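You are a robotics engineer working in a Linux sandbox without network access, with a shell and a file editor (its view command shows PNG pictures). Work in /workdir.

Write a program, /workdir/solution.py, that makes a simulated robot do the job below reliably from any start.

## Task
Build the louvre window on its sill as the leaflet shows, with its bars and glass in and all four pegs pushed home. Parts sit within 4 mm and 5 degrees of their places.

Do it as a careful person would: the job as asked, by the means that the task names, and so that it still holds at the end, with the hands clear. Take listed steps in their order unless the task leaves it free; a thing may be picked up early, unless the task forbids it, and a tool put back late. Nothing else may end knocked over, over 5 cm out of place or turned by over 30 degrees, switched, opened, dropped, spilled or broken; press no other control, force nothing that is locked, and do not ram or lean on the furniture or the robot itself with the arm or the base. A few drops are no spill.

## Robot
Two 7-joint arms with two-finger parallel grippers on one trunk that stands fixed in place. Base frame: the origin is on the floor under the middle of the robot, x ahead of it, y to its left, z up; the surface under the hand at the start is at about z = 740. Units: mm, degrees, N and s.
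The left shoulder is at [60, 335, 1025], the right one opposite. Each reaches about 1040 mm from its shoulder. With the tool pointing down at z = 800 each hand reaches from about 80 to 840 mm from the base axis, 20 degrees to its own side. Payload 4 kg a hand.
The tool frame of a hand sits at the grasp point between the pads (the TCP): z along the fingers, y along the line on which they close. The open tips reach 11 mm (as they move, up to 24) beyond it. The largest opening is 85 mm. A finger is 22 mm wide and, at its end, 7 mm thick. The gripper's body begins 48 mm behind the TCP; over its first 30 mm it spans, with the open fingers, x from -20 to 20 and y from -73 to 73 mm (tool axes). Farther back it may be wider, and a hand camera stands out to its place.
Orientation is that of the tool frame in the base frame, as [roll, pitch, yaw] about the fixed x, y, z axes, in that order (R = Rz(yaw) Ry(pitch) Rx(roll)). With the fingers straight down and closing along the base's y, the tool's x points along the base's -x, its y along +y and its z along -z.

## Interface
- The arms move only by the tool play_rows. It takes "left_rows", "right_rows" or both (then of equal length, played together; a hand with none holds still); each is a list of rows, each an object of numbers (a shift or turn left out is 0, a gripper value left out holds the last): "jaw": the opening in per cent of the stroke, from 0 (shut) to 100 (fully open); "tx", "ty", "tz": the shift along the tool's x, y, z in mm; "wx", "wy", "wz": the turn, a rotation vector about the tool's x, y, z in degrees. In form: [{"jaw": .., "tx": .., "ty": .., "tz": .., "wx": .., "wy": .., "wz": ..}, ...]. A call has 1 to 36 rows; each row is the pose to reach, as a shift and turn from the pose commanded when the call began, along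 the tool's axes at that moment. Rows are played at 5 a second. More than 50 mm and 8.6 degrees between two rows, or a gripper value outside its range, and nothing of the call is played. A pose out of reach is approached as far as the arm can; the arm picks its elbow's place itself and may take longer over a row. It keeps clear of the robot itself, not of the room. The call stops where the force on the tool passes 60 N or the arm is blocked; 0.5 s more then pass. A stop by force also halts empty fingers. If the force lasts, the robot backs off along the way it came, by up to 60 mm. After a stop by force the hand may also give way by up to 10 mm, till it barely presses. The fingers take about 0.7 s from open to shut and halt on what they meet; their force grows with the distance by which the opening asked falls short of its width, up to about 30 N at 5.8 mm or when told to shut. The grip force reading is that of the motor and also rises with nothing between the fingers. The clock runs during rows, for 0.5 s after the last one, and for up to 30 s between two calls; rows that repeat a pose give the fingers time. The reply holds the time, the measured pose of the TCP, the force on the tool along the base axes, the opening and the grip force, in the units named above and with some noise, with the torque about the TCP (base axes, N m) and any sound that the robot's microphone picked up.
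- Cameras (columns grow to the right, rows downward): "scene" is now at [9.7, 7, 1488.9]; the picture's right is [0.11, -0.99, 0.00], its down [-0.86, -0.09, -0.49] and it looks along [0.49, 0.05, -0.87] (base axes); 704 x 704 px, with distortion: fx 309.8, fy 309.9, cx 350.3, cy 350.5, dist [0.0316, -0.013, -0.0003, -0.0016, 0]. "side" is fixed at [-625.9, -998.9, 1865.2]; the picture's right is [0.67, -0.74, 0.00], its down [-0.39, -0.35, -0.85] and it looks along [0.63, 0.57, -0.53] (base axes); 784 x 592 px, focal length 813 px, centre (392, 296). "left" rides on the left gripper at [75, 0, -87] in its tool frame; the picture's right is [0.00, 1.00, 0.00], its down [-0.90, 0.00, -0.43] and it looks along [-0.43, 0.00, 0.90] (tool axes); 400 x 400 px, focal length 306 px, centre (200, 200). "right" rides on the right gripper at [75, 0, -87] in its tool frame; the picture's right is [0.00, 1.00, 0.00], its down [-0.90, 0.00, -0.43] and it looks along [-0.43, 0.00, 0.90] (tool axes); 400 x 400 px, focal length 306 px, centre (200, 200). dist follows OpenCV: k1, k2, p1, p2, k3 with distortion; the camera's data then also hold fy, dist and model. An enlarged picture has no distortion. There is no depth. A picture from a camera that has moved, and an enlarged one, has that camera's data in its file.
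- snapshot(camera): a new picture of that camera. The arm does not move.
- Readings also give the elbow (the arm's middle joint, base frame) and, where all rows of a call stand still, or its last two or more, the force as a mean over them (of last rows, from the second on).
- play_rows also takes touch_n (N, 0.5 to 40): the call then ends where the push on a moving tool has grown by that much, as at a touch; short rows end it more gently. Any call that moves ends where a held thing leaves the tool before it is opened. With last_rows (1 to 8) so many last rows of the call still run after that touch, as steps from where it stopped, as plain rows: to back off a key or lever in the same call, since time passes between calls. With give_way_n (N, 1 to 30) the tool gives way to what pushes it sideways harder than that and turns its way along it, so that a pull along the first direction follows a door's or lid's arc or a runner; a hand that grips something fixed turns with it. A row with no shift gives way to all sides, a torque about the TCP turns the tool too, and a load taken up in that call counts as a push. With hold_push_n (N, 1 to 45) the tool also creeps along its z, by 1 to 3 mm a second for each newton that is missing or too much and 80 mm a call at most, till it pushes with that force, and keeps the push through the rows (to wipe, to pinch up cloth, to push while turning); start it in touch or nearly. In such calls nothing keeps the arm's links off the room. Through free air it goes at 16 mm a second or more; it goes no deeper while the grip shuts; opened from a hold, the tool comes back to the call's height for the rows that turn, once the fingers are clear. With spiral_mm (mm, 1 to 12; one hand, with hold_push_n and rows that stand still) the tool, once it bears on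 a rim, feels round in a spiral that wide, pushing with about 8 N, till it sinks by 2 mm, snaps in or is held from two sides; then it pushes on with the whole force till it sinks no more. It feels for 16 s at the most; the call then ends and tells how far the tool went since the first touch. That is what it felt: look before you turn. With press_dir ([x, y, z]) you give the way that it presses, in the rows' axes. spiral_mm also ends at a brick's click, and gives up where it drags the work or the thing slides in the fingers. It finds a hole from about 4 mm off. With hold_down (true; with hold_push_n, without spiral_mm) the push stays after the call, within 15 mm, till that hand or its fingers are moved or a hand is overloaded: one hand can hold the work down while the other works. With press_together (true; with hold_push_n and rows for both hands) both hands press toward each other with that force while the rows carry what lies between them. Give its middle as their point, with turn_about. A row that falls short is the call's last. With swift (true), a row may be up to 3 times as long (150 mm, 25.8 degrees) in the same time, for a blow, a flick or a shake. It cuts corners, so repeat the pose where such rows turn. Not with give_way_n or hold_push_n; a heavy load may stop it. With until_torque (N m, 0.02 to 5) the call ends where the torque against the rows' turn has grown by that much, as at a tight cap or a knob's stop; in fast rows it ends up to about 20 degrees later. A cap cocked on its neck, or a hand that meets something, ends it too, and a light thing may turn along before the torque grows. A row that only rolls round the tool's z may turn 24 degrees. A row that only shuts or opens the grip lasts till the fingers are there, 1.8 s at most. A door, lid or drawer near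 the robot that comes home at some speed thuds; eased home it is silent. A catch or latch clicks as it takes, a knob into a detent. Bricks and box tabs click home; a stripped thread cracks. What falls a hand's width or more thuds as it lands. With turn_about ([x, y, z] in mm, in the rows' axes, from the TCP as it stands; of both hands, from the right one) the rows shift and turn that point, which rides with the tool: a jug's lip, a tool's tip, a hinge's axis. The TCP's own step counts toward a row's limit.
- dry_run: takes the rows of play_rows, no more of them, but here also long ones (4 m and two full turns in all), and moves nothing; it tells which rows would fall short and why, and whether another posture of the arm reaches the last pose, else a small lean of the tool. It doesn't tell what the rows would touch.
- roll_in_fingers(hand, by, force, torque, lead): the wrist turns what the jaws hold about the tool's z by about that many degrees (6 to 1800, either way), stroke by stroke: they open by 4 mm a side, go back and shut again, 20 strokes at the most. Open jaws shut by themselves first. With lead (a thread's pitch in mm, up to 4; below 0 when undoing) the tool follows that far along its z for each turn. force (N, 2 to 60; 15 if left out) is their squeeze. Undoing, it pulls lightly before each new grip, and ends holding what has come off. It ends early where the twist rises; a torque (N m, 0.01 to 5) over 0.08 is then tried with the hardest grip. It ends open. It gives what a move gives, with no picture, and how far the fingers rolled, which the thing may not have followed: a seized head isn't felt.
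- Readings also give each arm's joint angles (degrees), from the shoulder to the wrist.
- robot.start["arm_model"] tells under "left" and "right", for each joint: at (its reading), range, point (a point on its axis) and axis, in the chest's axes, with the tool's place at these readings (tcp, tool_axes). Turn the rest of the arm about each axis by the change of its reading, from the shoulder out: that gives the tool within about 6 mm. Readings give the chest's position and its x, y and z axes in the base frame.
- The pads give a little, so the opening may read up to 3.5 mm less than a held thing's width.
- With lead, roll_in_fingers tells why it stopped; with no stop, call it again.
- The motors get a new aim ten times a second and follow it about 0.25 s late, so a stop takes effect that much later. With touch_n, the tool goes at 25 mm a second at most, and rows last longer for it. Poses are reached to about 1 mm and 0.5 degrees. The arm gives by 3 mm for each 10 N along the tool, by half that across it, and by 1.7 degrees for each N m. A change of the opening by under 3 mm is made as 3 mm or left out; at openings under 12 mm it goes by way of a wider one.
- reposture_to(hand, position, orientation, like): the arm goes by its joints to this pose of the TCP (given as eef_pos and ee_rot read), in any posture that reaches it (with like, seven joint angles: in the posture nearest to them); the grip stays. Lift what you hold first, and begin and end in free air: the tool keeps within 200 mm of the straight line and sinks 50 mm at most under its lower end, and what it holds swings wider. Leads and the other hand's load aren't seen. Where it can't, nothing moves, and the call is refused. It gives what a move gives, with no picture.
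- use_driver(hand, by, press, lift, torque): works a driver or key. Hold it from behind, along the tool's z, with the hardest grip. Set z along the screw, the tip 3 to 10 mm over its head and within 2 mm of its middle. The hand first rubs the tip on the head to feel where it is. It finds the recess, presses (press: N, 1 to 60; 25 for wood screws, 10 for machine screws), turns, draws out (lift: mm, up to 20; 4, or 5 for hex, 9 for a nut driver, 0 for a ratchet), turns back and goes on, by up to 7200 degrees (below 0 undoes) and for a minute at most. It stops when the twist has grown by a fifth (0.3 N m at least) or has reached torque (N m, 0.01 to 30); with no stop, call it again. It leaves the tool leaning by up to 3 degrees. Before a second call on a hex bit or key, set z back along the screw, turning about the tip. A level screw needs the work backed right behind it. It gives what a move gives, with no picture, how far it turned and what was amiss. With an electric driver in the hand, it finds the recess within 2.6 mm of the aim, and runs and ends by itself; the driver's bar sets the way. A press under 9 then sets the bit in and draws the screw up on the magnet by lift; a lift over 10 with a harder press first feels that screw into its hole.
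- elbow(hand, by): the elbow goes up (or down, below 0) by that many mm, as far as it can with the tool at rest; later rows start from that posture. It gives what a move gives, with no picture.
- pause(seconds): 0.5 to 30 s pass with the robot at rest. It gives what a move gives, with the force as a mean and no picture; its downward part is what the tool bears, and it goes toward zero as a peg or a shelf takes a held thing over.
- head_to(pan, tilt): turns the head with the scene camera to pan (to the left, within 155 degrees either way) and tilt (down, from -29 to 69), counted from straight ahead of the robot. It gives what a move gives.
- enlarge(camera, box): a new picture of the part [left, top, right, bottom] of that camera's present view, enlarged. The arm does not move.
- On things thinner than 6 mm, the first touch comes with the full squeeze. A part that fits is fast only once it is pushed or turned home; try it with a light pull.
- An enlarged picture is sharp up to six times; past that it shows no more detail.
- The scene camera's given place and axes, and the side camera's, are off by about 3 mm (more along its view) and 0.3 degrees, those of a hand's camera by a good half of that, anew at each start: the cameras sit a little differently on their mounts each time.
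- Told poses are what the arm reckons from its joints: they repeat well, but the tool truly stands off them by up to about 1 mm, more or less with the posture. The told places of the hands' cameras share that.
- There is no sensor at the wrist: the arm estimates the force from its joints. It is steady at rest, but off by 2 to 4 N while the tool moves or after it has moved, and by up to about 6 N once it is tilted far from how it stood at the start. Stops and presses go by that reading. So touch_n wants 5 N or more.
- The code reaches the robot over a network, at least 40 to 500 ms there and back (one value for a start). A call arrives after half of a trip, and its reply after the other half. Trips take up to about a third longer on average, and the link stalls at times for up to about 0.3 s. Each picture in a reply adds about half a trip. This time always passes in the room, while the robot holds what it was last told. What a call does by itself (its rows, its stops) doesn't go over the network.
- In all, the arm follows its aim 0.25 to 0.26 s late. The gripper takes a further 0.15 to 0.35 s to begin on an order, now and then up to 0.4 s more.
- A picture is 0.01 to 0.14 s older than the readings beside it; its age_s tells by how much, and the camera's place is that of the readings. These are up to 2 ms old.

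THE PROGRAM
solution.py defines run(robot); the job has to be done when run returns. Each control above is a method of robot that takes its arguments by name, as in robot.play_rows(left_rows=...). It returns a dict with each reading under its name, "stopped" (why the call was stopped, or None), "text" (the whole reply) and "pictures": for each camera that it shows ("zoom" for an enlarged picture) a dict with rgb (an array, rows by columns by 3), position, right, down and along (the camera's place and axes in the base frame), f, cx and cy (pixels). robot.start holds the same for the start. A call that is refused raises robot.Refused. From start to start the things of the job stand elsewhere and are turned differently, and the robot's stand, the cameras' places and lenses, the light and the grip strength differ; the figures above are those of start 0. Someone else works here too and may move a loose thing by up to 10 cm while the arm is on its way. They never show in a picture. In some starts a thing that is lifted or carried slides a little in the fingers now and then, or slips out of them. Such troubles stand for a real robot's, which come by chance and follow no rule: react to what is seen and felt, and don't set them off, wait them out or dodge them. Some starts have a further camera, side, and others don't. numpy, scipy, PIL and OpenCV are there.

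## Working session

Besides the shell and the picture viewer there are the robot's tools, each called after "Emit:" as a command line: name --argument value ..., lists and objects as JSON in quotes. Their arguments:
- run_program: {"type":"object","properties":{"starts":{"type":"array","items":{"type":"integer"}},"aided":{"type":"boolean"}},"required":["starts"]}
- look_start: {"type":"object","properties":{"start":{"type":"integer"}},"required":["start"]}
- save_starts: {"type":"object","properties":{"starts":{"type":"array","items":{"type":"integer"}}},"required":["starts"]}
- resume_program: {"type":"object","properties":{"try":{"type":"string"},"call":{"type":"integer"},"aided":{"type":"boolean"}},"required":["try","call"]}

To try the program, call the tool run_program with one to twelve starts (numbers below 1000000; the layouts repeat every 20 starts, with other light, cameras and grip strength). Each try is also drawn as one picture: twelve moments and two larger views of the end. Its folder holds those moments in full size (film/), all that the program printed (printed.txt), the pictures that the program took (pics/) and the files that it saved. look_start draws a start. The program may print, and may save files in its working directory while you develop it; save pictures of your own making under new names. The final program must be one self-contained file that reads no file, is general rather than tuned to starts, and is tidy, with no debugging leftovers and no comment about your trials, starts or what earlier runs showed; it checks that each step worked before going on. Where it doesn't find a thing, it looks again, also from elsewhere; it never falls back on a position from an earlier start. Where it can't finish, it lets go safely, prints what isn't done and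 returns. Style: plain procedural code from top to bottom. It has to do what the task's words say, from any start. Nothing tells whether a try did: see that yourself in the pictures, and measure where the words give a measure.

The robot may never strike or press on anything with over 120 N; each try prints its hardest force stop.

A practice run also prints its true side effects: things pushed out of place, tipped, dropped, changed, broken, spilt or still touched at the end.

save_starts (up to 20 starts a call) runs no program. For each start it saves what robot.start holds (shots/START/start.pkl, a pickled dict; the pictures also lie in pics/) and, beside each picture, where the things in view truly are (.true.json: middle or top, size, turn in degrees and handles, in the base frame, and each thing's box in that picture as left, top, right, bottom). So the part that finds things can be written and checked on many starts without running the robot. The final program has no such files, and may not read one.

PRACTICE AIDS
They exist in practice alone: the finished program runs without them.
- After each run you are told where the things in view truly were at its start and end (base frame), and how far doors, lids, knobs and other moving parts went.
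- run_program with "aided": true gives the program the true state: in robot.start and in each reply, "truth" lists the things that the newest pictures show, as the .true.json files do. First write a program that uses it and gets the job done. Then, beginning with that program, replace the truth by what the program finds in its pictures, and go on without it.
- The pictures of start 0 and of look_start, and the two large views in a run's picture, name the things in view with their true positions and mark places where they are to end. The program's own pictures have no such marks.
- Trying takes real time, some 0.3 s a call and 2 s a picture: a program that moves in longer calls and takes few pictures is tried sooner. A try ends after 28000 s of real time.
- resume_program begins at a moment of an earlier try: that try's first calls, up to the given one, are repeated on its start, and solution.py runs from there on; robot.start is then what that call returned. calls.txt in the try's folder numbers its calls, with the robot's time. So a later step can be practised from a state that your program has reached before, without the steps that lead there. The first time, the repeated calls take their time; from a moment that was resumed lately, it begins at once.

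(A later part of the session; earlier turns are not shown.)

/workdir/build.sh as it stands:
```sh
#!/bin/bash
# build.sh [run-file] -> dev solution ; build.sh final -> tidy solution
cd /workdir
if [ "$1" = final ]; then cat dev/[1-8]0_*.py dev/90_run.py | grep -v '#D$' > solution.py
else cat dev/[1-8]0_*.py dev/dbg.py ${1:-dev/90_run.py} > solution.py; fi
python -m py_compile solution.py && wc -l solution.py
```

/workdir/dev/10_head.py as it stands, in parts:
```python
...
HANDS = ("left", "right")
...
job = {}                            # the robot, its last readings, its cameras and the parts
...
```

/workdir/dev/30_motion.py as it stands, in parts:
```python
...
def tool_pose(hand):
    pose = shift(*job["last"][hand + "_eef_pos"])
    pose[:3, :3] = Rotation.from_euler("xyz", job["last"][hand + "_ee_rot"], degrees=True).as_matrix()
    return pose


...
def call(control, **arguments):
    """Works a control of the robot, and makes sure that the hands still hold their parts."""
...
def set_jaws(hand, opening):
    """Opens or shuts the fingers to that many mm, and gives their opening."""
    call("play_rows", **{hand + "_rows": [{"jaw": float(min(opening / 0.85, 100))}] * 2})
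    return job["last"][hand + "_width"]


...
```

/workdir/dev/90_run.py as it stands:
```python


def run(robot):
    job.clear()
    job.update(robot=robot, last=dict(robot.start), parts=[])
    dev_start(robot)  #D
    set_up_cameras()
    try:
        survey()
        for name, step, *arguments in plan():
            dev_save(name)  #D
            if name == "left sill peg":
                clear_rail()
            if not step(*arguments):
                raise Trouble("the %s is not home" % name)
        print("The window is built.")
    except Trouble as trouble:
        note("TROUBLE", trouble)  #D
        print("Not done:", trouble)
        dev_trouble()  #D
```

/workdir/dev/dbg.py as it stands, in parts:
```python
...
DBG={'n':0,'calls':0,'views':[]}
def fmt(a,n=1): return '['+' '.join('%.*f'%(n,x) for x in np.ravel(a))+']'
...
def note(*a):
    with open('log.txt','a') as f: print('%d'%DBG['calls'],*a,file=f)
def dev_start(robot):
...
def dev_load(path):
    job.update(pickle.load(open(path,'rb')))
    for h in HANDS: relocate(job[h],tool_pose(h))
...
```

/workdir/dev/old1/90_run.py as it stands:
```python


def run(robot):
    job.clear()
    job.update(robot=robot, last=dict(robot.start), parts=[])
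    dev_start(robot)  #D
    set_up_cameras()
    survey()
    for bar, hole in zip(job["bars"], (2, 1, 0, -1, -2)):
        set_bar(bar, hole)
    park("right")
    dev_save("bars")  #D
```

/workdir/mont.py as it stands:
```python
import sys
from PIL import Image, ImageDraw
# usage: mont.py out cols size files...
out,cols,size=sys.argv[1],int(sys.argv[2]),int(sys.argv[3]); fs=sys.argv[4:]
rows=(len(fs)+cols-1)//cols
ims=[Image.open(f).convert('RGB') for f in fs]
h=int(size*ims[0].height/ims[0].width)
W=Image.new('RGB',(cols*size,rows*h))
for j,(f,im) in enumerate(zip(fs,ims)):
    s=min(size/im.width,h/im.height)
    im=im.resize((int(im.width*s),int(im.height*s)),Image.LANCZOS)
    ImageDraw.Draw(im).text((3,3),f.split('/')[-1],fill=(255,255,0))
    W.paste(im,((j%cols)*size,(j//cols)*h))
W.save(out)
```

View /tmp/m.png

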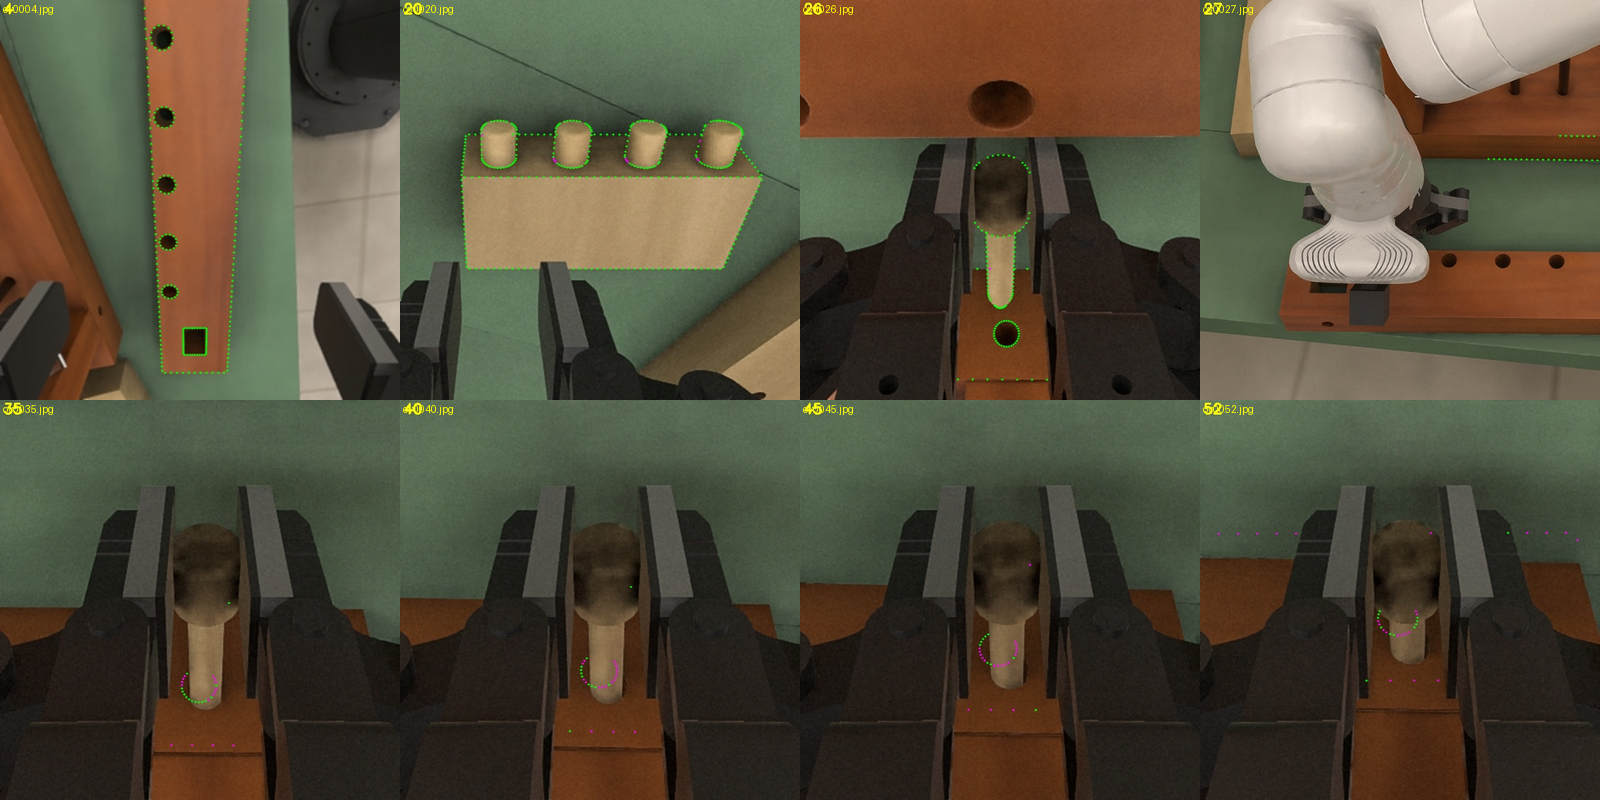

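```bash
cd /workdir && grep -v "> play_rows ('l'.*('r'" runs/020_start22/log.txt | cut -c1-190 | head -60; echo ======; grep -v "> play_rows ('l'.*('r'" runs/021_start22/log.txt | cut -c1-190 | head -90; sed -n '/^def set_peg/,/^def set_blade/p' runs/021_start22/solution.py; python mont.py /tmp/m.png 4 400 runs/021_start22/ov002[6].jpg runs/021_start22/ov003*.jpg runs/021_start22/ov00[678]*.jpg runs/020_start22/ov006*.jpg
```

```text
0 ==== SAVE left_sill_peg call 0
1 spot head rail [1] [383.9 75.1 772.0][-0.00 0.00 -8.67] [0.0 -0.1 -0.0 -0.0 -0.0 0.0] 1.00
2 spot head rail [2] [383.9 75.3 772.0][-0.00 0.00 -8.66] [-0.1 0.2 -0.0 -0.0 0.0 0.0] 1.00
4 spot head rail [4] [384.6 74.4 772.0][-0.00 0.00 -8.66] [0.8 -0.8 -0.0 0.0 0.0 0.0] 1.00
6 grip head rail [0.3 -0.2 -0.0 -0.0 -0.3 -0.1] [37.7, 39.0, -0.8, 112.6, 1.6, 28.6, 58.9]
9    > play_rows ('l', '[349.9 71.5 766.0]', '[-0.5 0.0 -3.0]', 57.9) stopped in row 10 (left hand): TOUCH
14 spot head rail [14] [350.0 71.9 772.1][-0.10 -0.00 5.07] [0.3 0.6 -0.0 -0.0 -0.0 0.0] 1.00
15 spot head rail [15] [350.0 72.0 772.1][-0.10 -0.00 5.09] [0.0 0.1 -0.0 -0.0 0.0 0.0] 1.00
17 spot peg block [17] [532.1 -376.5 777.0][-0.00 -0.00 24.66] [0.5 0.9 -0.0 -0.0 0.0 0.0] 0.96
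19 grip peg [0.0 -0.4 0.4 0.0 -0.2 0.1] [-63.3, 74.3, -81.1, 112.5, 84.5, 63.0, 155.9]
20 aside [0.0 0.0 0.0] roll 0
22 SHORT right [2.8 -1.1 1.7 0.3 0.1 -0.1] [37.6, 61.7, -49.4, 82.3, 66.7, 61.7, 79.1]
25 sight [24, 25] [0.1 -0.7 -0.2 0.2 0.7 0.4] held [1.00 0.00] anchors [1.00 1.00] True ['[-0.4 -1.2 -1.0]', '[0.0 0.0 0.0]']
26 lined [0.32 -0.03 0.16] [-0.35 -0.29 0.18] [37.2, 62.0, -48.9, 80.6, 67.3, 61.7, 81.2]
26 in [-16.68 -0.21 -0.09 -0.35 -0.29 0.18] [-0.6 -0.7 -0.7]
27    > play_rows ('r', '[419.0 168.5 776.0]', '[1.3 0.7 -2.1]', 14.4) stopped in row 11 (right hand): TOUCH
28 in [-3.23 0.05 -0.33 -0.26 -0.19 0.31] [2.2 0.9 -2.0]
30    > play_rows ('l', '[614.0 186.2 786.2]', '[0.2 1.0 -1.6]', 0.0) stopped in row 5 (left hand): TOUCH
31 backed [12.0 0.3 -2.9] [-0.3 1.0 -0.1 0.1 0.0 0.0] [10.7, 51.2, -7.0, 77.4, 7.0, 51.8, 65.4] [383.0, 275.1, 1289.1]
31 press [0.0 0.0] [0.0 0.0] [-1.5 -0.9 -1.6] [0.3 1.0 -1.6] 14.4
32 press [-0.0 0.0] [0.0 3.0] [-5.4 -2.6 -0.3] [0.3 1.0 -1.6] 14.4
33 press [1.2 1.6] [0.0 6.0] [-7.7 -2.2 0.3] [3.5 1.1 -2.5] 14.4
34 press [1.4 3.3] [-1.2 9.0] [-9.9 -2.6 0.5] [6.1 1.1 -3.6] 14.4
35 press [1.4 5.0] [-2.6 12.0] [-10.9 -2.2 -0.6] [9.1 0.9 -4.7] 14.4
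36 press [1.4 6.5] [-4.0 15.0] [-13.3 -2.7 -0.3] [10.7 1.0 -5.4] 14.4
37 press [1.5 6.6] [-5.4 18.0] [-17.5 -4.7 0.7] [13.5 1.2 -4.8] 14.4
38 press [1.7 7.5] [-6.9 20.8] [-20.1 -5.5 0.4] [15.7 1.1 -5.7] 14.7
39 press [1.8 8.3] [-8.5 23.5] [-22.5 -6.3 -0.6] [19.1 1.0 -6.8] 14.7
40 press [1.7 12.1] [-10.3 25.9] [-21.0 -5.5 -1.6] [22.6 1.0 -8.1] 14.7
41 press [-0.1 16.9] [-12.0 28.4] [-17.3 -4.6 -1.6] [20.7 2.3 -7.2] 14.4
42 press [-0.1 17.6] [-11.9 31.3] [-20.4 -6.1 -1.4] [20.7 2.3 -7.2] 14.4
43 press [-0.1 17.9] [-11.9 33.9] [-24.2 -8.4 1.1] [20.9 2.3 -7.4] 14.7
44 press [-0.1 19.7] [-11.8 36.2] [-25.1 -8.8 1.2] [21.0 2.3 -7.4] 14.7
45 press [0.0 21.1] [-11.7 38.3] [-25.0 -8.5 0.0] [21.1 2.3 -7.4] 14.7
46 press [0.0 23.2] [-11.7 40.5] [-24.9 -8.5 0.6] [21.2 2.3 -7.4] 14.4
47 press [0.0 25.8] [-11.7 42.7] [-24.4 -8.7 1.0] [21.1 2.3 -7.5] 14.4
48 press [0.0 28.6] [-11.7 45.0] [-23.8 -8.6 -0.1] [21.1 2.3 -7.4] 14.4
49 press [0.2 30.6] [-11.8 47.3] [-24.4 -8.7 0.4] [21.5 2.3 -7.6] 14.4
50 press [0.3 31.9] [-12.0 49.5] [-25.6 -7.7 0.5] [21.6 2.2 -7.7] 14.4
51 press [0.9 33.7] [-12.3 51.7] [-26.9 -7.7 0.9] [23.4 2.3 -7.7] 14.4
52 press [1.3 34.9] [-13.2 53.7] [-28.0 -9.2 1.4] [25.2 2.1 -9.1] 14.4
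53 press [2.3 35.6] [-14.5 55.7] [-30.6 -9.4 1.5] [28.1 2.8 -9.4] 14.4
54 press [2.2 35.8] [-16.8 57.4] [-32.0 -10.5 2.1] [32.4 2.8 -11.1] 14.4
55 press [2.2 35.9] [-19.1 59.0] [-32.5 -11.1 2.6] [32.9 3.9 -11.2] 14.4
56 press [2.1 36.0] [-21.3 60.5] [-33.5 -12.0 3.6] [33.4 4.8 -11.6] 14.4
57 press [2.1 36.0] [-23.4 62.0] [-33.8 -12.3 4.0] [33.8 5.7 -10.3] 14.7
58 press [2.0 36.2] [-25.6 63.4] [-34.7 -13.0 4.8] [34.3 6.7 -10.3] 14.7
59 press [2.0 36.7] [-27.6 64.8] [-35.0 -13.4 5.2] [34.8 7.7 -10.4] 14.7
60 press [1.7 36.7] [-29.6 66.1] [-35.3 -13.6 5.7] [34.9 7.7 -10.7] 14.7
61 press [1.7 36.8] [-31.3 67.4] [-35.7 -12.6 5.7] [35.5 8.6 -11.2] 14.7
62 press [1.7 36.8] [-32.9 68.7] [-36.6 -13.2 6.6] [36.0 9.6 -11.6] 14.7
63 press [1.6 36.9] [-34.6 69.9] [-36.9 -13.4 6.9] [36.4 10.0 -11.8] 14.7
64 press [1.6 36.9] [-36.1 71.1] [-37.3 -13.7 7.4] [36.9 11.1 -12.3] 14.7
65 TROUBLE the hands were stopped while they pressed
65 time_s: 353.9
left_eef_pos: [615.4, 187.6, 788.7]
left_ee_rot: [-174.0, -1.3, -85.0]
left_force: [0.5, -0.4, 1.2]
left_wrist_torque: [-0.02, 0.13, -0.19]
left_width: 0.0
======
0 ==== SAVE left_sill_peg call 0
1 spot head rail [1] [383.9 75.1 772.0][-0.00 0.00 -8.67] [0.0 -0.1 -0.0 -0.0 -0.0 0.0] 1.00
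2 spot head rail [2] [383.9 75.3 772.0][-0.00 0.00 -8.66] [-0.1 0.2 -0.0 -0.0 0.0 0.0] 1.00
4 spot head rail [4] [384.6 74.4 772.0][-0.00 0.00 -8.67] [0.8 -0.8 0.0 0.0 0.0 -0.0] 0.98
6 grip head rail [-0.0 0.2 -0.2 0.0 -0.1 0.3] [37.5, 38.9, -0.9, 112.7, 1.4, 28.5, 59.6]
9    > play_rows ('l', '[349.4 70.8 766.4]', '[-1.1 0.2 -2.2]', 57.9) stopped in row 10 (left hand): TOUCH
14 spot head rail [14] [349.4 71.1 772.1][-0.10 0.00 5.44] [-0.2 0.1 -0.0 -0.0 -0.0 -0.1] 0.97
15 spot head rail [15] [349.5 71.2 772.1][-0.10 0.00 5.45] [0.2 0.0 -0.0 -0.0 0.0 0.0] 1.00
17 spot peg block [17] [532.0 -376.5 777.0][-0.00 -0.00 24.71] [0.4 1.0 -0.0 -0.0 0.0 0.1] 0.97
19 grip peg [-0.0 -1.0 0.1 0.1 -0.2 0.2] [-63.4, 74.7, -81.5, 112.5, 84.7, 63.5, 155.8]
20 aside [0.0 0.0 0.0] roll 0
24 backed [13.3 -0.5 -2.2] [1.1 2.2 -0.7] [9.0, 51.5, -10.2, 77.1, 9.9, 52.1, 63.3] [385.0, 284.0, 1287.8]
27 sight [26, 27] [-0.1 -1.2 0.0 0.2 0.7 0.5] held [0.99 0.00] anchors [0.95 1.00] True ['[-0.4 -1.5 -1.2]', '[-0.0 -0.0 -0.0]']
29 lined [0.07 -0.22 0.51] [-0.21 -0.35 0.46] [37.0, 61.8, -49.0, 81.0, 67.4, 61.5, 81.1]
29 in [-34.94 -0.62 0.21 -0.21 -0.35 0.46] [0.8 -1.4 -1.2]
30    > play_rows ('r', '[418.8 168.0 776.5]', '[-1.2 0.3 -1.1]', 14.4) stopped in row 11 (right hand): TOUCH
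31 in [-21.19 -0.35 -0.32 -0.21 -0.25 0.46] [-0.7 0.3 -1.1]
36 press [0.0 0.0 0.0 0.0 0.0 0.0] [0.0 0.0 0.0 0.0 0.0 0.0] [0.0 0.0 0.0 0.0 0.0 0.0] [-179.9, -0.2, -84.7] [179.5, 19.8, -175.2]
37 press [0.0 0.0 0.0 2.3 0.6 0.2] [0.0 0.0 0.0 0.2 -0.4 -0.2] [0.0 -0.1 -0.1 -1.0 -0.6 0.2] [-179.9, -0.2, -84.7] [179.5, 19.8, -175.2]
38 press [0.0 0.0 0.0 3.3 -0.4 -0.3] [0.0 -0.0 -0.0 1.7 0.6 0.2] [0.0 -0.1 0.0 -3.5 -1.0 -0.1] [-179.9, -0.2, -84.7] [179.5, 19.7, -175.2]
39 press [0.0 0.0 0.1 3.5 1.0 -1.0] [0.0 -0.0 -0.1 4.0 -0.4 1.1] [0.0 -0.1 -0.1 -6.4 -2.0 0.3] [-179.9, -0.2, -84.7] [179.5, 19.4, -175.0]
40 press [0.2 0.1 0.1 4.4 1.1 -0.3] [-0.2 -0.1 -0.2 5.6 -0.8 0.9] [0.7 -0.2 -0.1 -7.9 -2.0 0.1] [-179.9, -0.2, -84.7] [179.5, 19.2, -175.0]
41 press [0.9 0.1 0.5 5.5 0.4 -0.5] [-1.1 -0.2 -0.6 7.1 -0.4 1.3] [2.3 -0.2 0.0 -9.3 -2.3 0.2] [-179.8, -0.2, -84.7] [179.5, 19.1, -174.9]
42 press [1.7 0.0 0.2 6.4 0.9 -1.2] [-2.8 -0.3 -0.6 8.7 -0.9 2.3] [4.5 -1.4 0.2 -11.5 -2.3 -0.5] [-179.6, -0.2, -84.7] [179.5, 18.9, -174.8]
43 press [1.7 0.0 0.3 7.7 0.4 -1.0] [-4.5 -0.6 -0.8 9.9 -0.5 2.6] [7.0 -1.5 -0.9 -12.0 -2.6 -1.2] [-179.4, -0.2, -84.7] [179.6, 18.8, -174.7]
44 press [1.7 0.0 0.3 10.5 1.0 -0.3] [-6.1 -1.0 -1.0 9.6 -0.9 2.2] [10.3 -1.6 -2.2 -13.0 -2.7 -1.2] [-179.2, -0.3, -84.7] [179.5, 18.8, -174.8]
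45 press [1.7 0.0 0.4 10.8 1.4 -0.9] [-7.8 -1.5 -1.6 11.8 -1.4 2.8] [12.6 -0.3 -1.4 -14.8 -2.9 -1.4] [-179.0, -0.3, -84.7] [179.6, 18.6, -174.7]
46 press [1.6 0.0 0.4 11.1 1.5 -1.3] [-9.4 -1.8 -2.0 14.0 -1.7 3.4] [14.3 -0.3 -1.9 -18.3 -2.8 -2.0] [-178.8, -0.3, -84.7] [179.6, 18.3, -174.5]
47 press [1.6 0.0 0.5 11.3 1.4 -1.7] [-10.9 -2.1 -2.6 16.3 -1.8 4.2] [17.5 -0.3 -1.6 -20.7 -2.9 -2.5] [-178.6, -0.3, -84.7] [179.6, 18.1, -174.4]
48 press [1.6 0.0 0.5 14.2 1.3 -0.9] [-12.5 -2.4 -3.1 16.0 -1.8 3.8] [19.4 -0.4 -2.1 -20.7 -3.0 -2.4] [-178.5, -0.3, -84.7] [179.6, 18.1, -174.4]
49 press [1.6 0.1 0.5 16.3 1.3 -2.3] [-14.1 -2.9 -3.7 16.4 -1.8 5.3] [22.4 -0.4 -1.8 -20.9 -2.9 -2.6] [-178.2, -0.3, -84.6] [179.6, 18.1, -174.4]
50 press [0.3 0.6 0.7 19.3 1.9 -0.6] [-14.3 -3.9 -4.4 15.9 -2.2 4.4] [21.9 1.2 -1.2 -20.1 -3.5 -2.5] [-178.2, -0.3, -84.6] [179.8, 18.3, -174.5]
51 press [0.3 0.6 0.7 22.0 1.8 -0.9] [-14.6 -4.3 -4.9 15.7 -2.3 4.6] [21.5 2.4 0.2 -19.6 -2.9 -2.8] [-178.2, -0.3, -84.6] [179.8, 18.3, -174.5]
52 press [0.3 0.6 0.7 24.0 1.7 -0.7] [-15.0 -4.6 -5.2 16.2 -2.0 4.4] [21.7 2.4 0.1 -21.1 -2.8 -1.9] [-178.2, -0.3, -84.6] [179.8, 18.3, -174.4]
53 press [0.1 0.7 0.7 26.4 1.6 0.1] [-15.1 -4.9 -5.6 16.3 -1.6 3.7] [22.7 2.5 -0.4 -20.8 -2.7 -1.6] [-178.1, -0.3, -84.6] [179.8, 18.3, -174.5]
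54 press [0.0 0.7 0.7 28.4 2.1 -1.3] [-15.1 -5.2 -6.0 16.7 -1.6 4.8] [22.5 2.6 1.0 -21.0 -2.9 -1.8] [-178.1, -0.3, -84.6] [179.8, 18.3, -174.5]
55 press [0.0 0.7 0.7 30.8 2.3 -1.4] [-15.2 -5.5 -6.2 16.8 -1.5 5.3] [22.1 3.7 1.2 -20.6 -3.1 -2.3] [-178.1, -0.3, -84.6] [179.8, 18.3, -174.5]
56 press [0.0 0.7 0.7 34.0 2.5 -0.2] [-15.2 -5.6 -6.4 16.1 -1.5 4.4] [22.3 3.8 1.2 -21.2 -2.9 -2.6] [-178.1, -0.3, -84.6] [179.8, 18.3, -174.5]
57 press [0.0 0.7 0.7 36.8 3.3 -0.1] [-15.3 -5.7 -6.5 15.8 -1.9 4.1] [22.2 3.8 1.2 -20.7 -2.6 -2.8] [-178.1, -0.3, -84.6] [179.8, 18.3, -174.5]
58 press [0.0 0.7 0.7 39.0 3.4 -0.7] [-15.4 -5.7 -6.7 16.1 -1.9 4.3] [21.6 4.0 2.8 -21.7 -2.3 -0.9] [-178.1, -0.3, -84.6] [179.8, 18.3, -174.5]
59 press [0.0 0.7 0.7 39.9 3.6 -0.1] [-15.4 -5.8 -6.6 17.7 -1.9 3.9] [21.7 4.0 2.9 -22.8 -2.4 -1.7] [-178.1, -0.3, -84.6] [179.8, 18.2, -174.5]
60 press [0.0 0.7 0.7 43.6 4.4 -0.6] [-15.5 -5.8 -6.5 16.5 -2.5 4.2] [21.7 4.0 2.9 -23.1 -2.3 -0.5] [-178.1, -0.3, -84.6] [179.8, 18.3, -174.5]
61 press [0.0 0.7 0.7 45.7 4.0 -0.2] [-15.5 -5.9 -6.5 16.9 -2.2 4.0] [21.6 3.9 2.9 -22.1 -1.1 -1.5] [-178.1, -0.3, -84.6] [179.7, 18.3, -174.4]
62 press [0.0 0.7 0.7 47.3 4.5 -0.1] [-15.6 -5.9 -6.4 17.8 -2.3 3.8] [23.9 3.8 0.7 -24.3 -3.3 0.1] [-178.0, -0.3, -84.6] [179.8, 18.2, -174.5]
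63 press [0.0 0.7 0.7 47.4 4.5 0.0] [-15.6 -6.0 -6.6 20.2 -2.4 3.8] [24.0 3.9 0.4 -28.1 -4.0 0.9] [-178.0, -0.3, -84.6] [179.8, 18.0, -174.4]
64 press [0.0 0.7 0.7 47.5 4.6 0.0] [-15.7 -6.1 -6.9 22.6 -2.6 3.9] [23.5 4.1 2.0 -30.8 -5.4 1.7] [-177.9, -0.3, -84.6] [179.9, 17.8, -174.3]
65 press [0.0 0.7 0.7 47.6 4.6 0.2] [-15.7 -6.2 -7.0 25.0 -2.9 4.0] [23.5 4.1 1.9 -31.6 -4.2 1.3] [-178.0, -0.3, -84.6] [179.9, 17.4, -174.3]
66 press [0.0 0.7 0.7 47.7 4.7 0.2] [-15.8 -6.2 -7.0 27.5 -3.2 4.0] [23.5 4.1 1.9 -31.6 -4.4 2.1] [-177.9, -0.3, -84.6] [179.8, 17.0, -174.5]
67 press [0.0 0.7 0.7 47.8 4.7 0.4] [-15.9 -6.3 -7.1 29.9 -3.4 4.1] [23.3 5.2 2.1 -32.5 -3.8 3.1] [-178.0, -0.3, -84.6] [179.7, 16.6, -174.8]
68 eased [1.0 0.3 0.5 46.9 4.3 0.0] [3.1 -1.7 -1.6 -4.0 -0.8 -0.2]
75 spot sill [75] [553.7 41.1 780.0][0.00 0.00 4.75] [0.8 0.2 -0.0 -0.0 0.0 -0.4] 0.99
75 inspect peg 75 [-0.4 -0.3 -0.1 -0.0 -0.0 0.0] 0.91
75 ==== SAVE right_sill_peg call 75
77 spot peg block [77] [532.1 -376.6 777.0][-0.00 -0.00 24.58] [0.1 -0.2 -0.0 -0.0 -0.0 -0.1] 0.99
79 grip peg [-0.2 -0.7 0.3 -0.2 -0.4 -0.1] [-61.0, 71.1, -78.5, 116.7, 85.0, 59.0, 149.7]
80 aside [0.0 0.0 0.0] roll 0
83 SHORT left [74.4 9.7 -300.8 -0.6 -0.6 3.3] [26.5, 60.0, -18.5, 2.0, 1.4, 108.0, 54.8]
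83 TROUBLE the left arm did not get where it was sent
83 time_s: 395.0
left_eef_pos: [634.9, -57.1, 1093.5]
left_ee_rot: [-179.5, -18.4, -88.7]
left_force: [0.9, 1.6, -2.4]
left_wrist_torque: [-0.47, 0.21, -0.02]
left_width: 0.0
left_grip_force: 32.9
left_joint angles: [26.5, 60.0, -18.5, 2.0, 1.4, 108.0, 54.8]
left_elbow: [388.0, 173.0, 1237.0]
left hand out of reach, approached as far as the arm can: row 16 (row 16: joint 4 at its end (1 is at the shoulder); short by 30.0 mm and 4.0 degrees)
right_eef_pos: [415.7, -110.7, 776.1]
right_ee_rot: [179.8, 14.6, -175.4]
right_force: [0.0, -1.0, -1.3]
right_wrist_torque: [0.17, -0.16, -0.09]
right_width: 14.4
right_grip_force: 42.7
right_joint angles: [3.7, 46.8, -48.9, 123.5, 83.1, 41.4, 71.3]
right_elbow: [362.9, -318.0, 1317.1]
left joints allow a turn about the tool's z of: [120.0, -230.0]
chest position: [0.1, 0.0, 1024.9]
chest axes: [[1.0, 0.0, 0.0], [0.0, 1.0, 0.0], [0.0, 0.0, 1.0]]
head pan, tilt: [5.8, 52.0]
83 ==== SAVE trouble call 83
def set_peg(beam, side):
    hand, sill = "right", job["sill"]
    peg = fetch_peg(hand)
    depth, z = (124, -15) if beam is sill else (58, -16)
    seat = shift(-depth / 2, side * JAMB_Y, z)
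    start = seat @ rolled(hand, beam["pose"] @ seat @ shift(-PEG_SHAFT - 20), peg_grip()) @ shift(30 - PEG_SHAFT)
    travel(hand, tool_for(hand, beam["pose"] @ start @ shift(-50)))
    back_beam(beam["pose"] @ seat, depth)
    insert(hand, [beam], start, (-30, 0, 0), (PEG_SHAFT, 0, 0), 8, gap=20.0, short=25.5)
    peg["holder"] = sill
    set_jaws(hand, 24)
    for attempt in range(3):
        if attempt:
            back_beam(beam["pose"] @ seat, depth)
        push_peg(peg, beam["pose"] @ seat)
        if inspect(peg, inverse(sill["pose"]) @ beam["pose"] @ seat, (45, 1, 1, 0, 0, 0))[0] > -2:
            return True
    return False


def set_blade(blade, index):
```

View /tmp/m.png

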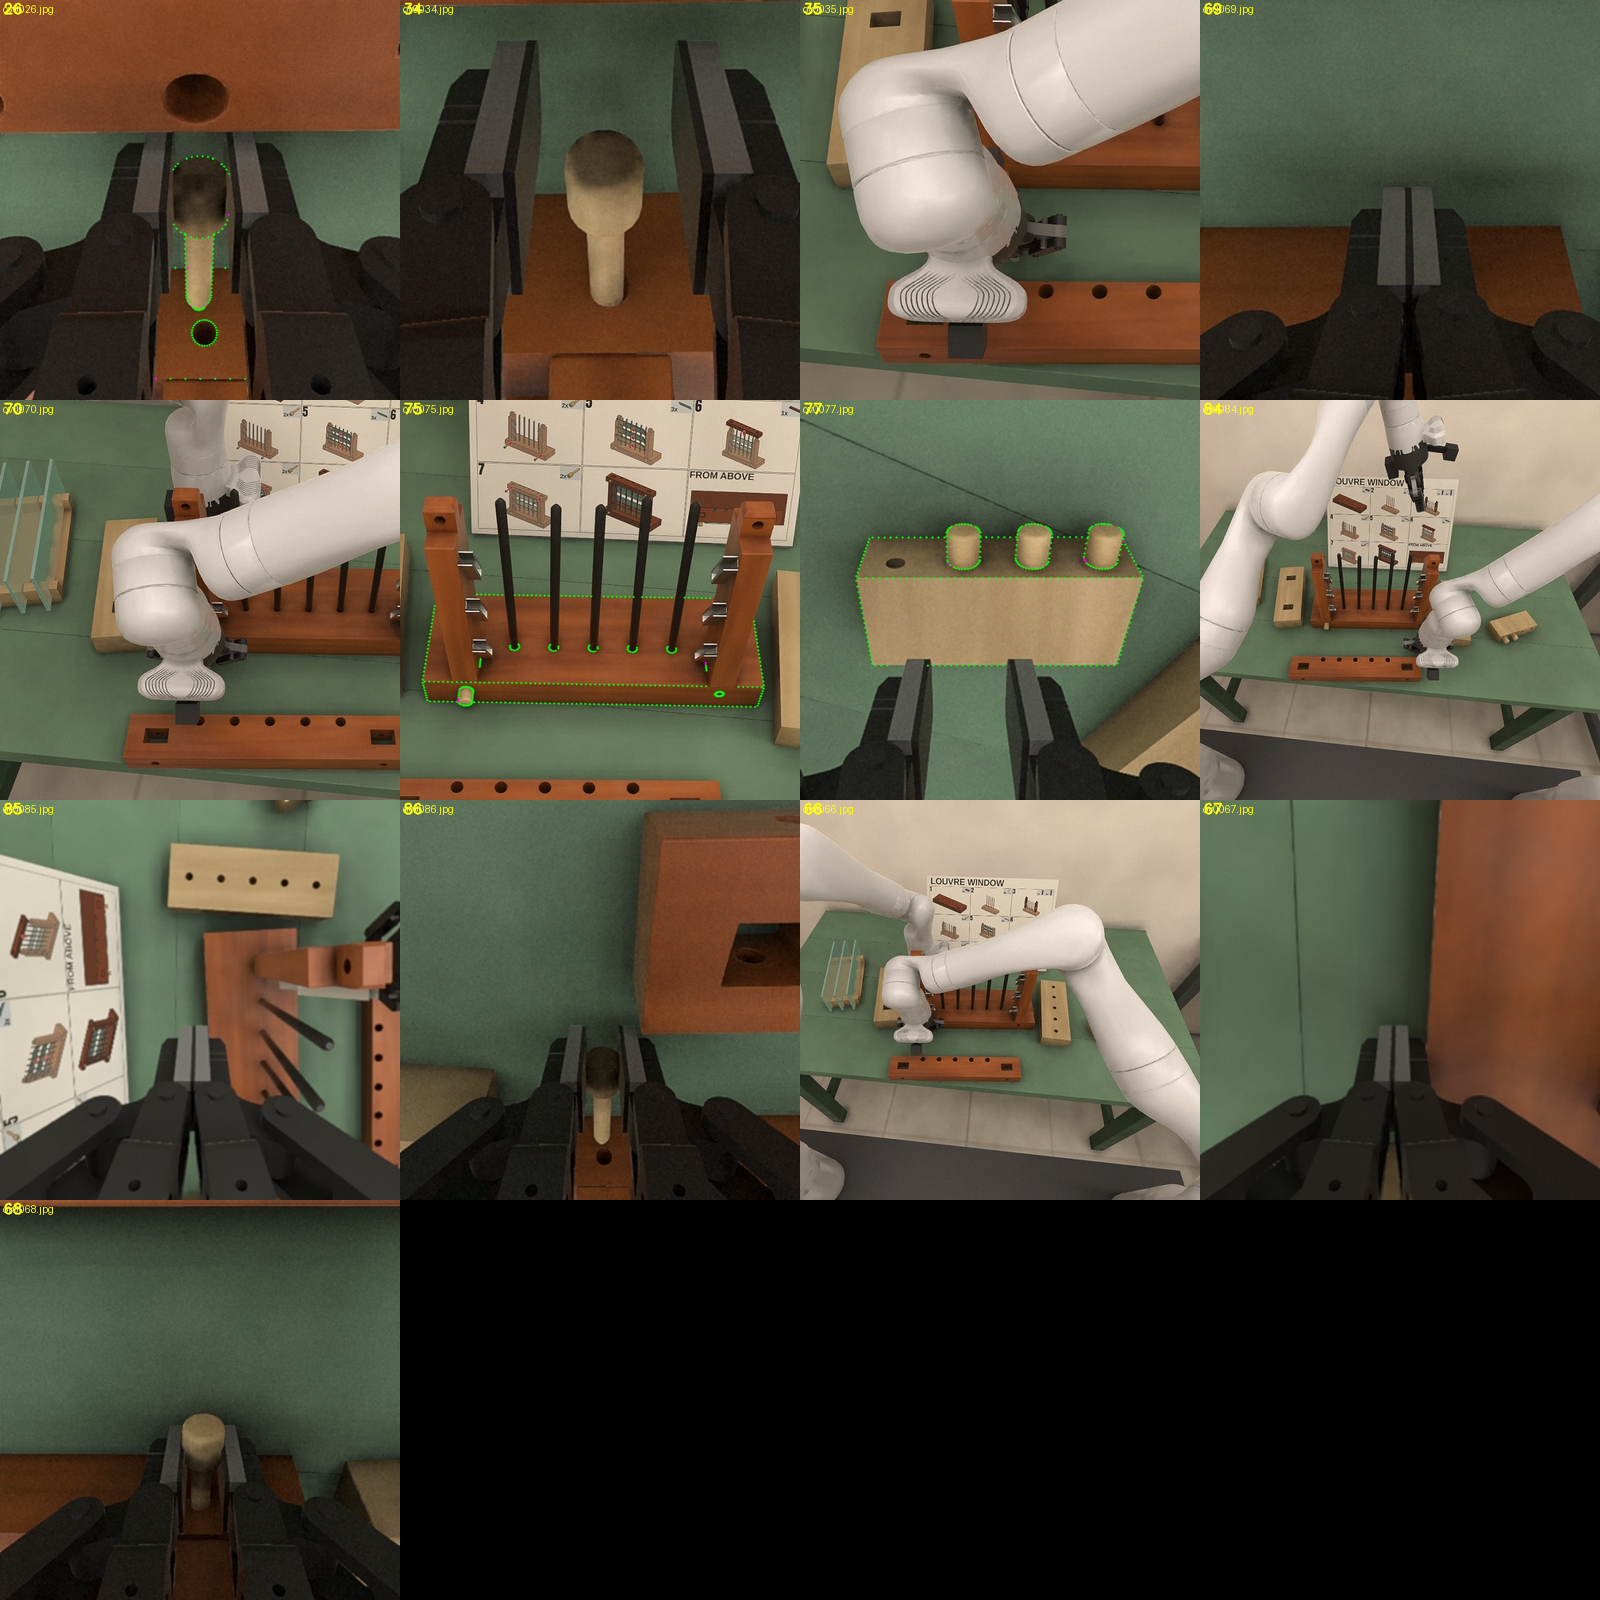

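```bash
cd /workdir && cat > dev/t16.py <<'E'
def truth(*names):
    job['robot'].snapshot(camera='right')
    return [(t['name'][:9],t['centre'],t['yaw']) for t in DBG['truth'] if any(n in t['name'] for n in names) and t['centre'][1]>-200]
def run(robot):
    job.clear(); job.update(robot=robot,last=dict(robot.start),parts=[]); dev_start(robot)
    dev_load('/workdir/runs/026_start46/job_left_sill_peg.pkl')
    h='right'
    def st(tag): note(tag,truth('sill','peg'), [(fmt(tool_pose(h)[:3,3]),job['last'][h+'_force'],job['last'][h+'_width'],job['last'][h+'_grip_force']) for h in HANDS])
    st('start')
    for i in range(10):
        call('play_rows',right_rows=[{'jaw':17.5/.85}]*5); set_jaws(h,24); st('gentle')
        set_jaws(h,0)
    for i in range(8):
        set_jaws(h,24); st('direct')
        set_jaws(h,0)
E
./build.sh dev/t16.py
```

```text
1219 solution.py
```

Emit:
resume_program --try "026_start46" --call 179 --aided true

```text
start 46: the program ran to its end; ended at 381 s after 65 calls; force stops 0; side effects: vent jamb left is still touched; vent peg3 is still touched; picture: runs/031_start46/film.png
truly, at the start (base frame, mm): window sill middle [592.0, 39.0, 760.0], turned -92.0 degrees; left jamb middle [459.0, 321.0, 885.0], turned -93.0 degrees; right jamb middle [580.0, 328.0, 885.0], turned -93.0 degrees; burglar bar middle [455.0, -211.0, 875.0], turned -89.0 degrees; burglar bar middle [497.0, -205.0, 875.0], turned -89.0 degrees; burglar bar middle [539.0, -209.0, 875.0], turned -89.0 degrees; burglar bar middle [581.0, -203.0, 875.0], turned -89.0 degrees; burglar bar middle [622.0, -207.0, 875.0], turned -89.0 degrees; glass blade middle [518.0, 524.0, 788.0], turned 21.0 degrees; glass blade middle [531.0, 491.0,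 788.0], turned 21.0 degrees; glass blade middle [544.0, 457.0, 788.0], turned 21.0 degrees; head rail middle [371.0, 35.0, 756.0], turned -92.0 degrees; frame peg middle [540.0, -301.0, 763.0], turned -95.0 degrees; frame peg middle [537.0, -332.0, 763.0], turned -95.0 degrees; frame peg middle [534.0, -364.0, 763.0], turned -95.0 degrees; frame peg middle [531.0, -396.0, 763.0], turned -95.0 degrees
truly, at the end (base frame, mm): window sill middle [569.0, 50.0, 760.0], turned -91.0 degrees; left jamb middle [540.0, 183.0, 886.0], turned -91.0 degrees; right jamb middle [534.0, -82.0, 885.0], turned -91.0 degrees; burglar bar middle [554.0, 141.0, 877.0], turned -82.0 degrees; burglar bar middle [557.0, 97.0, 877.0], turned -82.0 degrees; burglar bar middle [559.0, 51.0, 877.0], turned -82.0 degrees; burglar bar middle [553.0, 8.0, 877.0], turned -82.0 degrees; burglar bar middle [556.0, -38.0, 877.0], turned -82.0 degrees; glass blade middle [518.0, 524.0, 788.0], turned 21.0 degrees; glass blade middle [531.0, 491.0, 788.0], turned 21.0 degrees; glass blade middle [544.0, 457.0, 788.0], turned 21.0 degrees; head rail middle [371.0, 35.0, 756.0], turned -92.0 degrees; frame peg middle [540.0, -301.0, 763.0], turned -96.0 degrees; frame peg middle [537.0, -333.0, 763.0], turned -96.0 degrees; frame peg middle [491.0, 190.0, 767.0], turned -90.0 degrees; jamb block middle [520.0, 324.0, 760.0], turned -93.0 degrees
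```

```bash
cd /workdir && cut -c1-330 runs/031_start46/log.txt
```

```text
1 start [('window si', [590.0, 42.0, 760.0], -94.0), ('frame peg', [520.0, 186.0, 767.0], -92.0)] [('[674.4 173.6 786.8]', [2.1, 1.4, 0.6], 0.0, 21.7), ('[486.2 186.5 781.0]', [1.7, 1.1, 0.3], 14.4, 28.8)]
4 gentle [('window si', [590.0, 42.0, 760.0], -94.0), ('frame peg', [520.0, 186.0, 767.0], -92.0)] [('[674.4 173.6 786.8]', [2.3, 1.4, 0.7], 0.0, 21.5), ('[485.2 186.4 781.1]', [-0.9, -1.2, 1.1], 24.4, 0.1)]
8 gentle [('window si', [590.0, 42.0, 760.0], -94.0), ('frame peg', [520.0, 186.0, 767.0], -92.0)] [('[674.4 173.6 786.8]', [2.1, 1.4, 0.6], 0.0, 22.1), ('[485.4 186.3 781.1]', [-0.9, -1.1, 1.0], 24.4, 0.1)]
12 gentle [('window si', [590.0, 42.0, 760.0], -94.0), ('frame peg', [520.0, 186.0, 767.0], -92.0)] [('[674.4 173.6 786.8]', [2.3, 1.3, 0.6], 0.0, 21.5), ('[485.5 186.2 781.1]', [-0.8, -1.0, 1.2], 24.4, 0.1)]
16 gentle [('window si', [590.0, 42.0, 760.0], -94.0), ('frame peg', [520.0, 185.0, 767.0], -92.0)] [('[674.4 173.6 786.8]', [2.2, 1.4, 0.6], 0.0, 22.0), ('[485.7 186.2 781.0]', [-0.7, -1.2, 1.1], 24.4, 0.1)]
20 gentle [('window si', [569.0, 50.0, 760.0], -90.0), ('frame peg', [490.0, 190.0, 767.0], -92.0)] [('[674.0 173.7 786.7]', [0.2, 1.6, 0.8], 0.0, 21.6), ('[480.5 189.1 780.4]', [-1.2, -0.3, 1.4], 24.4, 0.1)]
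24 gentle [('window si', [569.0, 50.0, 760.0], -91.0), ('frame peg', [490.0, 190.0, 767.0], -90.0)] [('[674.0 173.7 786.7]', [0.1, 1.7, 0.7], 0.0, 21.6), ('[480.5 188.7 780.5]', [-0.5, -1.2, 1.5], 24.4, 0.1)]
28 gentle [('window si', [569.0, 50.0, 760.0], -91.0), ('frame peg', [490.0, 190.0, 766.0], -90.0)] [('[673.9 173.7 786.7]', [0.2, 1.6, 0.8], 0.0, 21.8), ('[480.4 189.1 780.0]', [-1.5, -1.0, 0.4], 24.4, 0.1)]
32 gentle [('window si', [569.0, 50.0, 760.0], -91.0), ('frame peg', [490.0, 190.0, 767.0], -90.0)] [('[674.0 173.7 786.7]', [0.2, 1.8, 0.8], 0.0, 21.4), ('[480.3 189.4 780.1]', [-1.3, -1.4, 0.2], 24.4, 0.2)]
36 gentle [('window si', [569.0, 50.0, 760.0], -91.0), ('frame peg', [490.0, 189.0, 766.0], -89.0)] [('[674.0 173.7 786.7]', [0.1, 1.7, 0.8], 0.0, 21.9), ('[480.4 188.4 780.5]', [-0.5, 0.0, 1.2], 24.4, 0.2)]
40 gentle [('window si', [569.0, 50.0, 760.0], -91.0), ('frame peg', [490.0, 190.0, 767.0], -90.0)] [('[674.0 173.7 786.7]', [0.2, 1.6, 0.7], 0.0, 21.7), ('[480.4 188.9 780.5]', [0.2, -0.3, 0.8], 24.4, 0.1)]
43 direct [('window si', [569.0, 50.0, 760.0], -91.0), ('frame peg', [490.0, 190.0, 767.0], -90.0)] [('[674.0 173.7 786.7]', [0.2, 1.7, 0.8], 0.0, 21.4), ('[480.5 189.2 780.3]', [-0.7, -0.1, 1.8], 24.4, 0.2)]
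46 direct [('window si', [569.0, 50.0, 760.0], -91.0), ('frame peg', [490.0, 190.0, 767.0], -90.0)] [('[674.0 173.7 786.7]', [0.3, 1.7, 0.7], 0.0, 21.6), ('[480.2 189.3 780.4]', [-1.0, -0.5, 2.0], 24.4, 0.1)]
49 direct [('window si', [569.0, 50.0, 760.0], -91.0), ('frame peg', [490.0, 189.0, 767.0], -89.0)] [('[674.0 173.7 786.7]', [0.2, 1.7, 0.8], 0.0, 21.3), ('[480.7 188.5 780.1]', [-0.3, -0.1, 1.8], 24.4, 0.1)]
52 direct [('window si', [569.0, 50.0, 760.0], -91.0), ('frame peg', [490.0, 190.0, 767.0], -90.0)] [('[674.0 173.7 786.7]', [0.2, 1.7, 0.7], 0.0, 21.9), ('[480.3 188.6 780.3]', [-0.2, -0.3, 1.7], 24.4, 0.0)]
55 direct [('window si', [569.0, 50.0, 760.0], -91.0), ('frame peg', [490.0, 189.0, 767.0], -90.0)] [('[674.0 173.7 786.7]', [0.3, 1.7, 0.7], 0.0, 21.9), ('[480.9 188.9 780.1]', [-1.0, -0.6, 1.2], 24.4, 0.1)]
58 direct [('window si', [569.0, 50.0, 760.0], -91.0), ('frame peg', [490.0, 190.0, 767.0], -90.0)] [('[673.9 173.7 786.7]', [0.2, 1.7, 0.7], 0.0, 21.8), ('[480.5 189.2 780.5]', [-0.7, -0.9, 0.3], 24.4, 0.0)]
61 direct [('window si', [569.0, 50.0, 760.0], -91.0), ('frame peg', [491.0, 190.0, 767.0], -90.0)] [('[674.0 173.7 786.7]', [0.2, 1.6, 0.7], 0.0, 22.2), ('[480.8 188.7 780.3]', [-0.3, -0.3, -0.2], 24.4, 0.0)]
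64 direct [('window si', [569.0, 50.0, 760.0], -91.0), ('frame peg', [491.0, 190.0, 767.0], -90.0)] [('[674.0 173.7 786.7]', [0.3, 1.6, 0.7], 0.0, 21.3), ('[480.4 188.9 780.4]', [0.7, 0.0, -0.7], 24.4, 0.1)]
```

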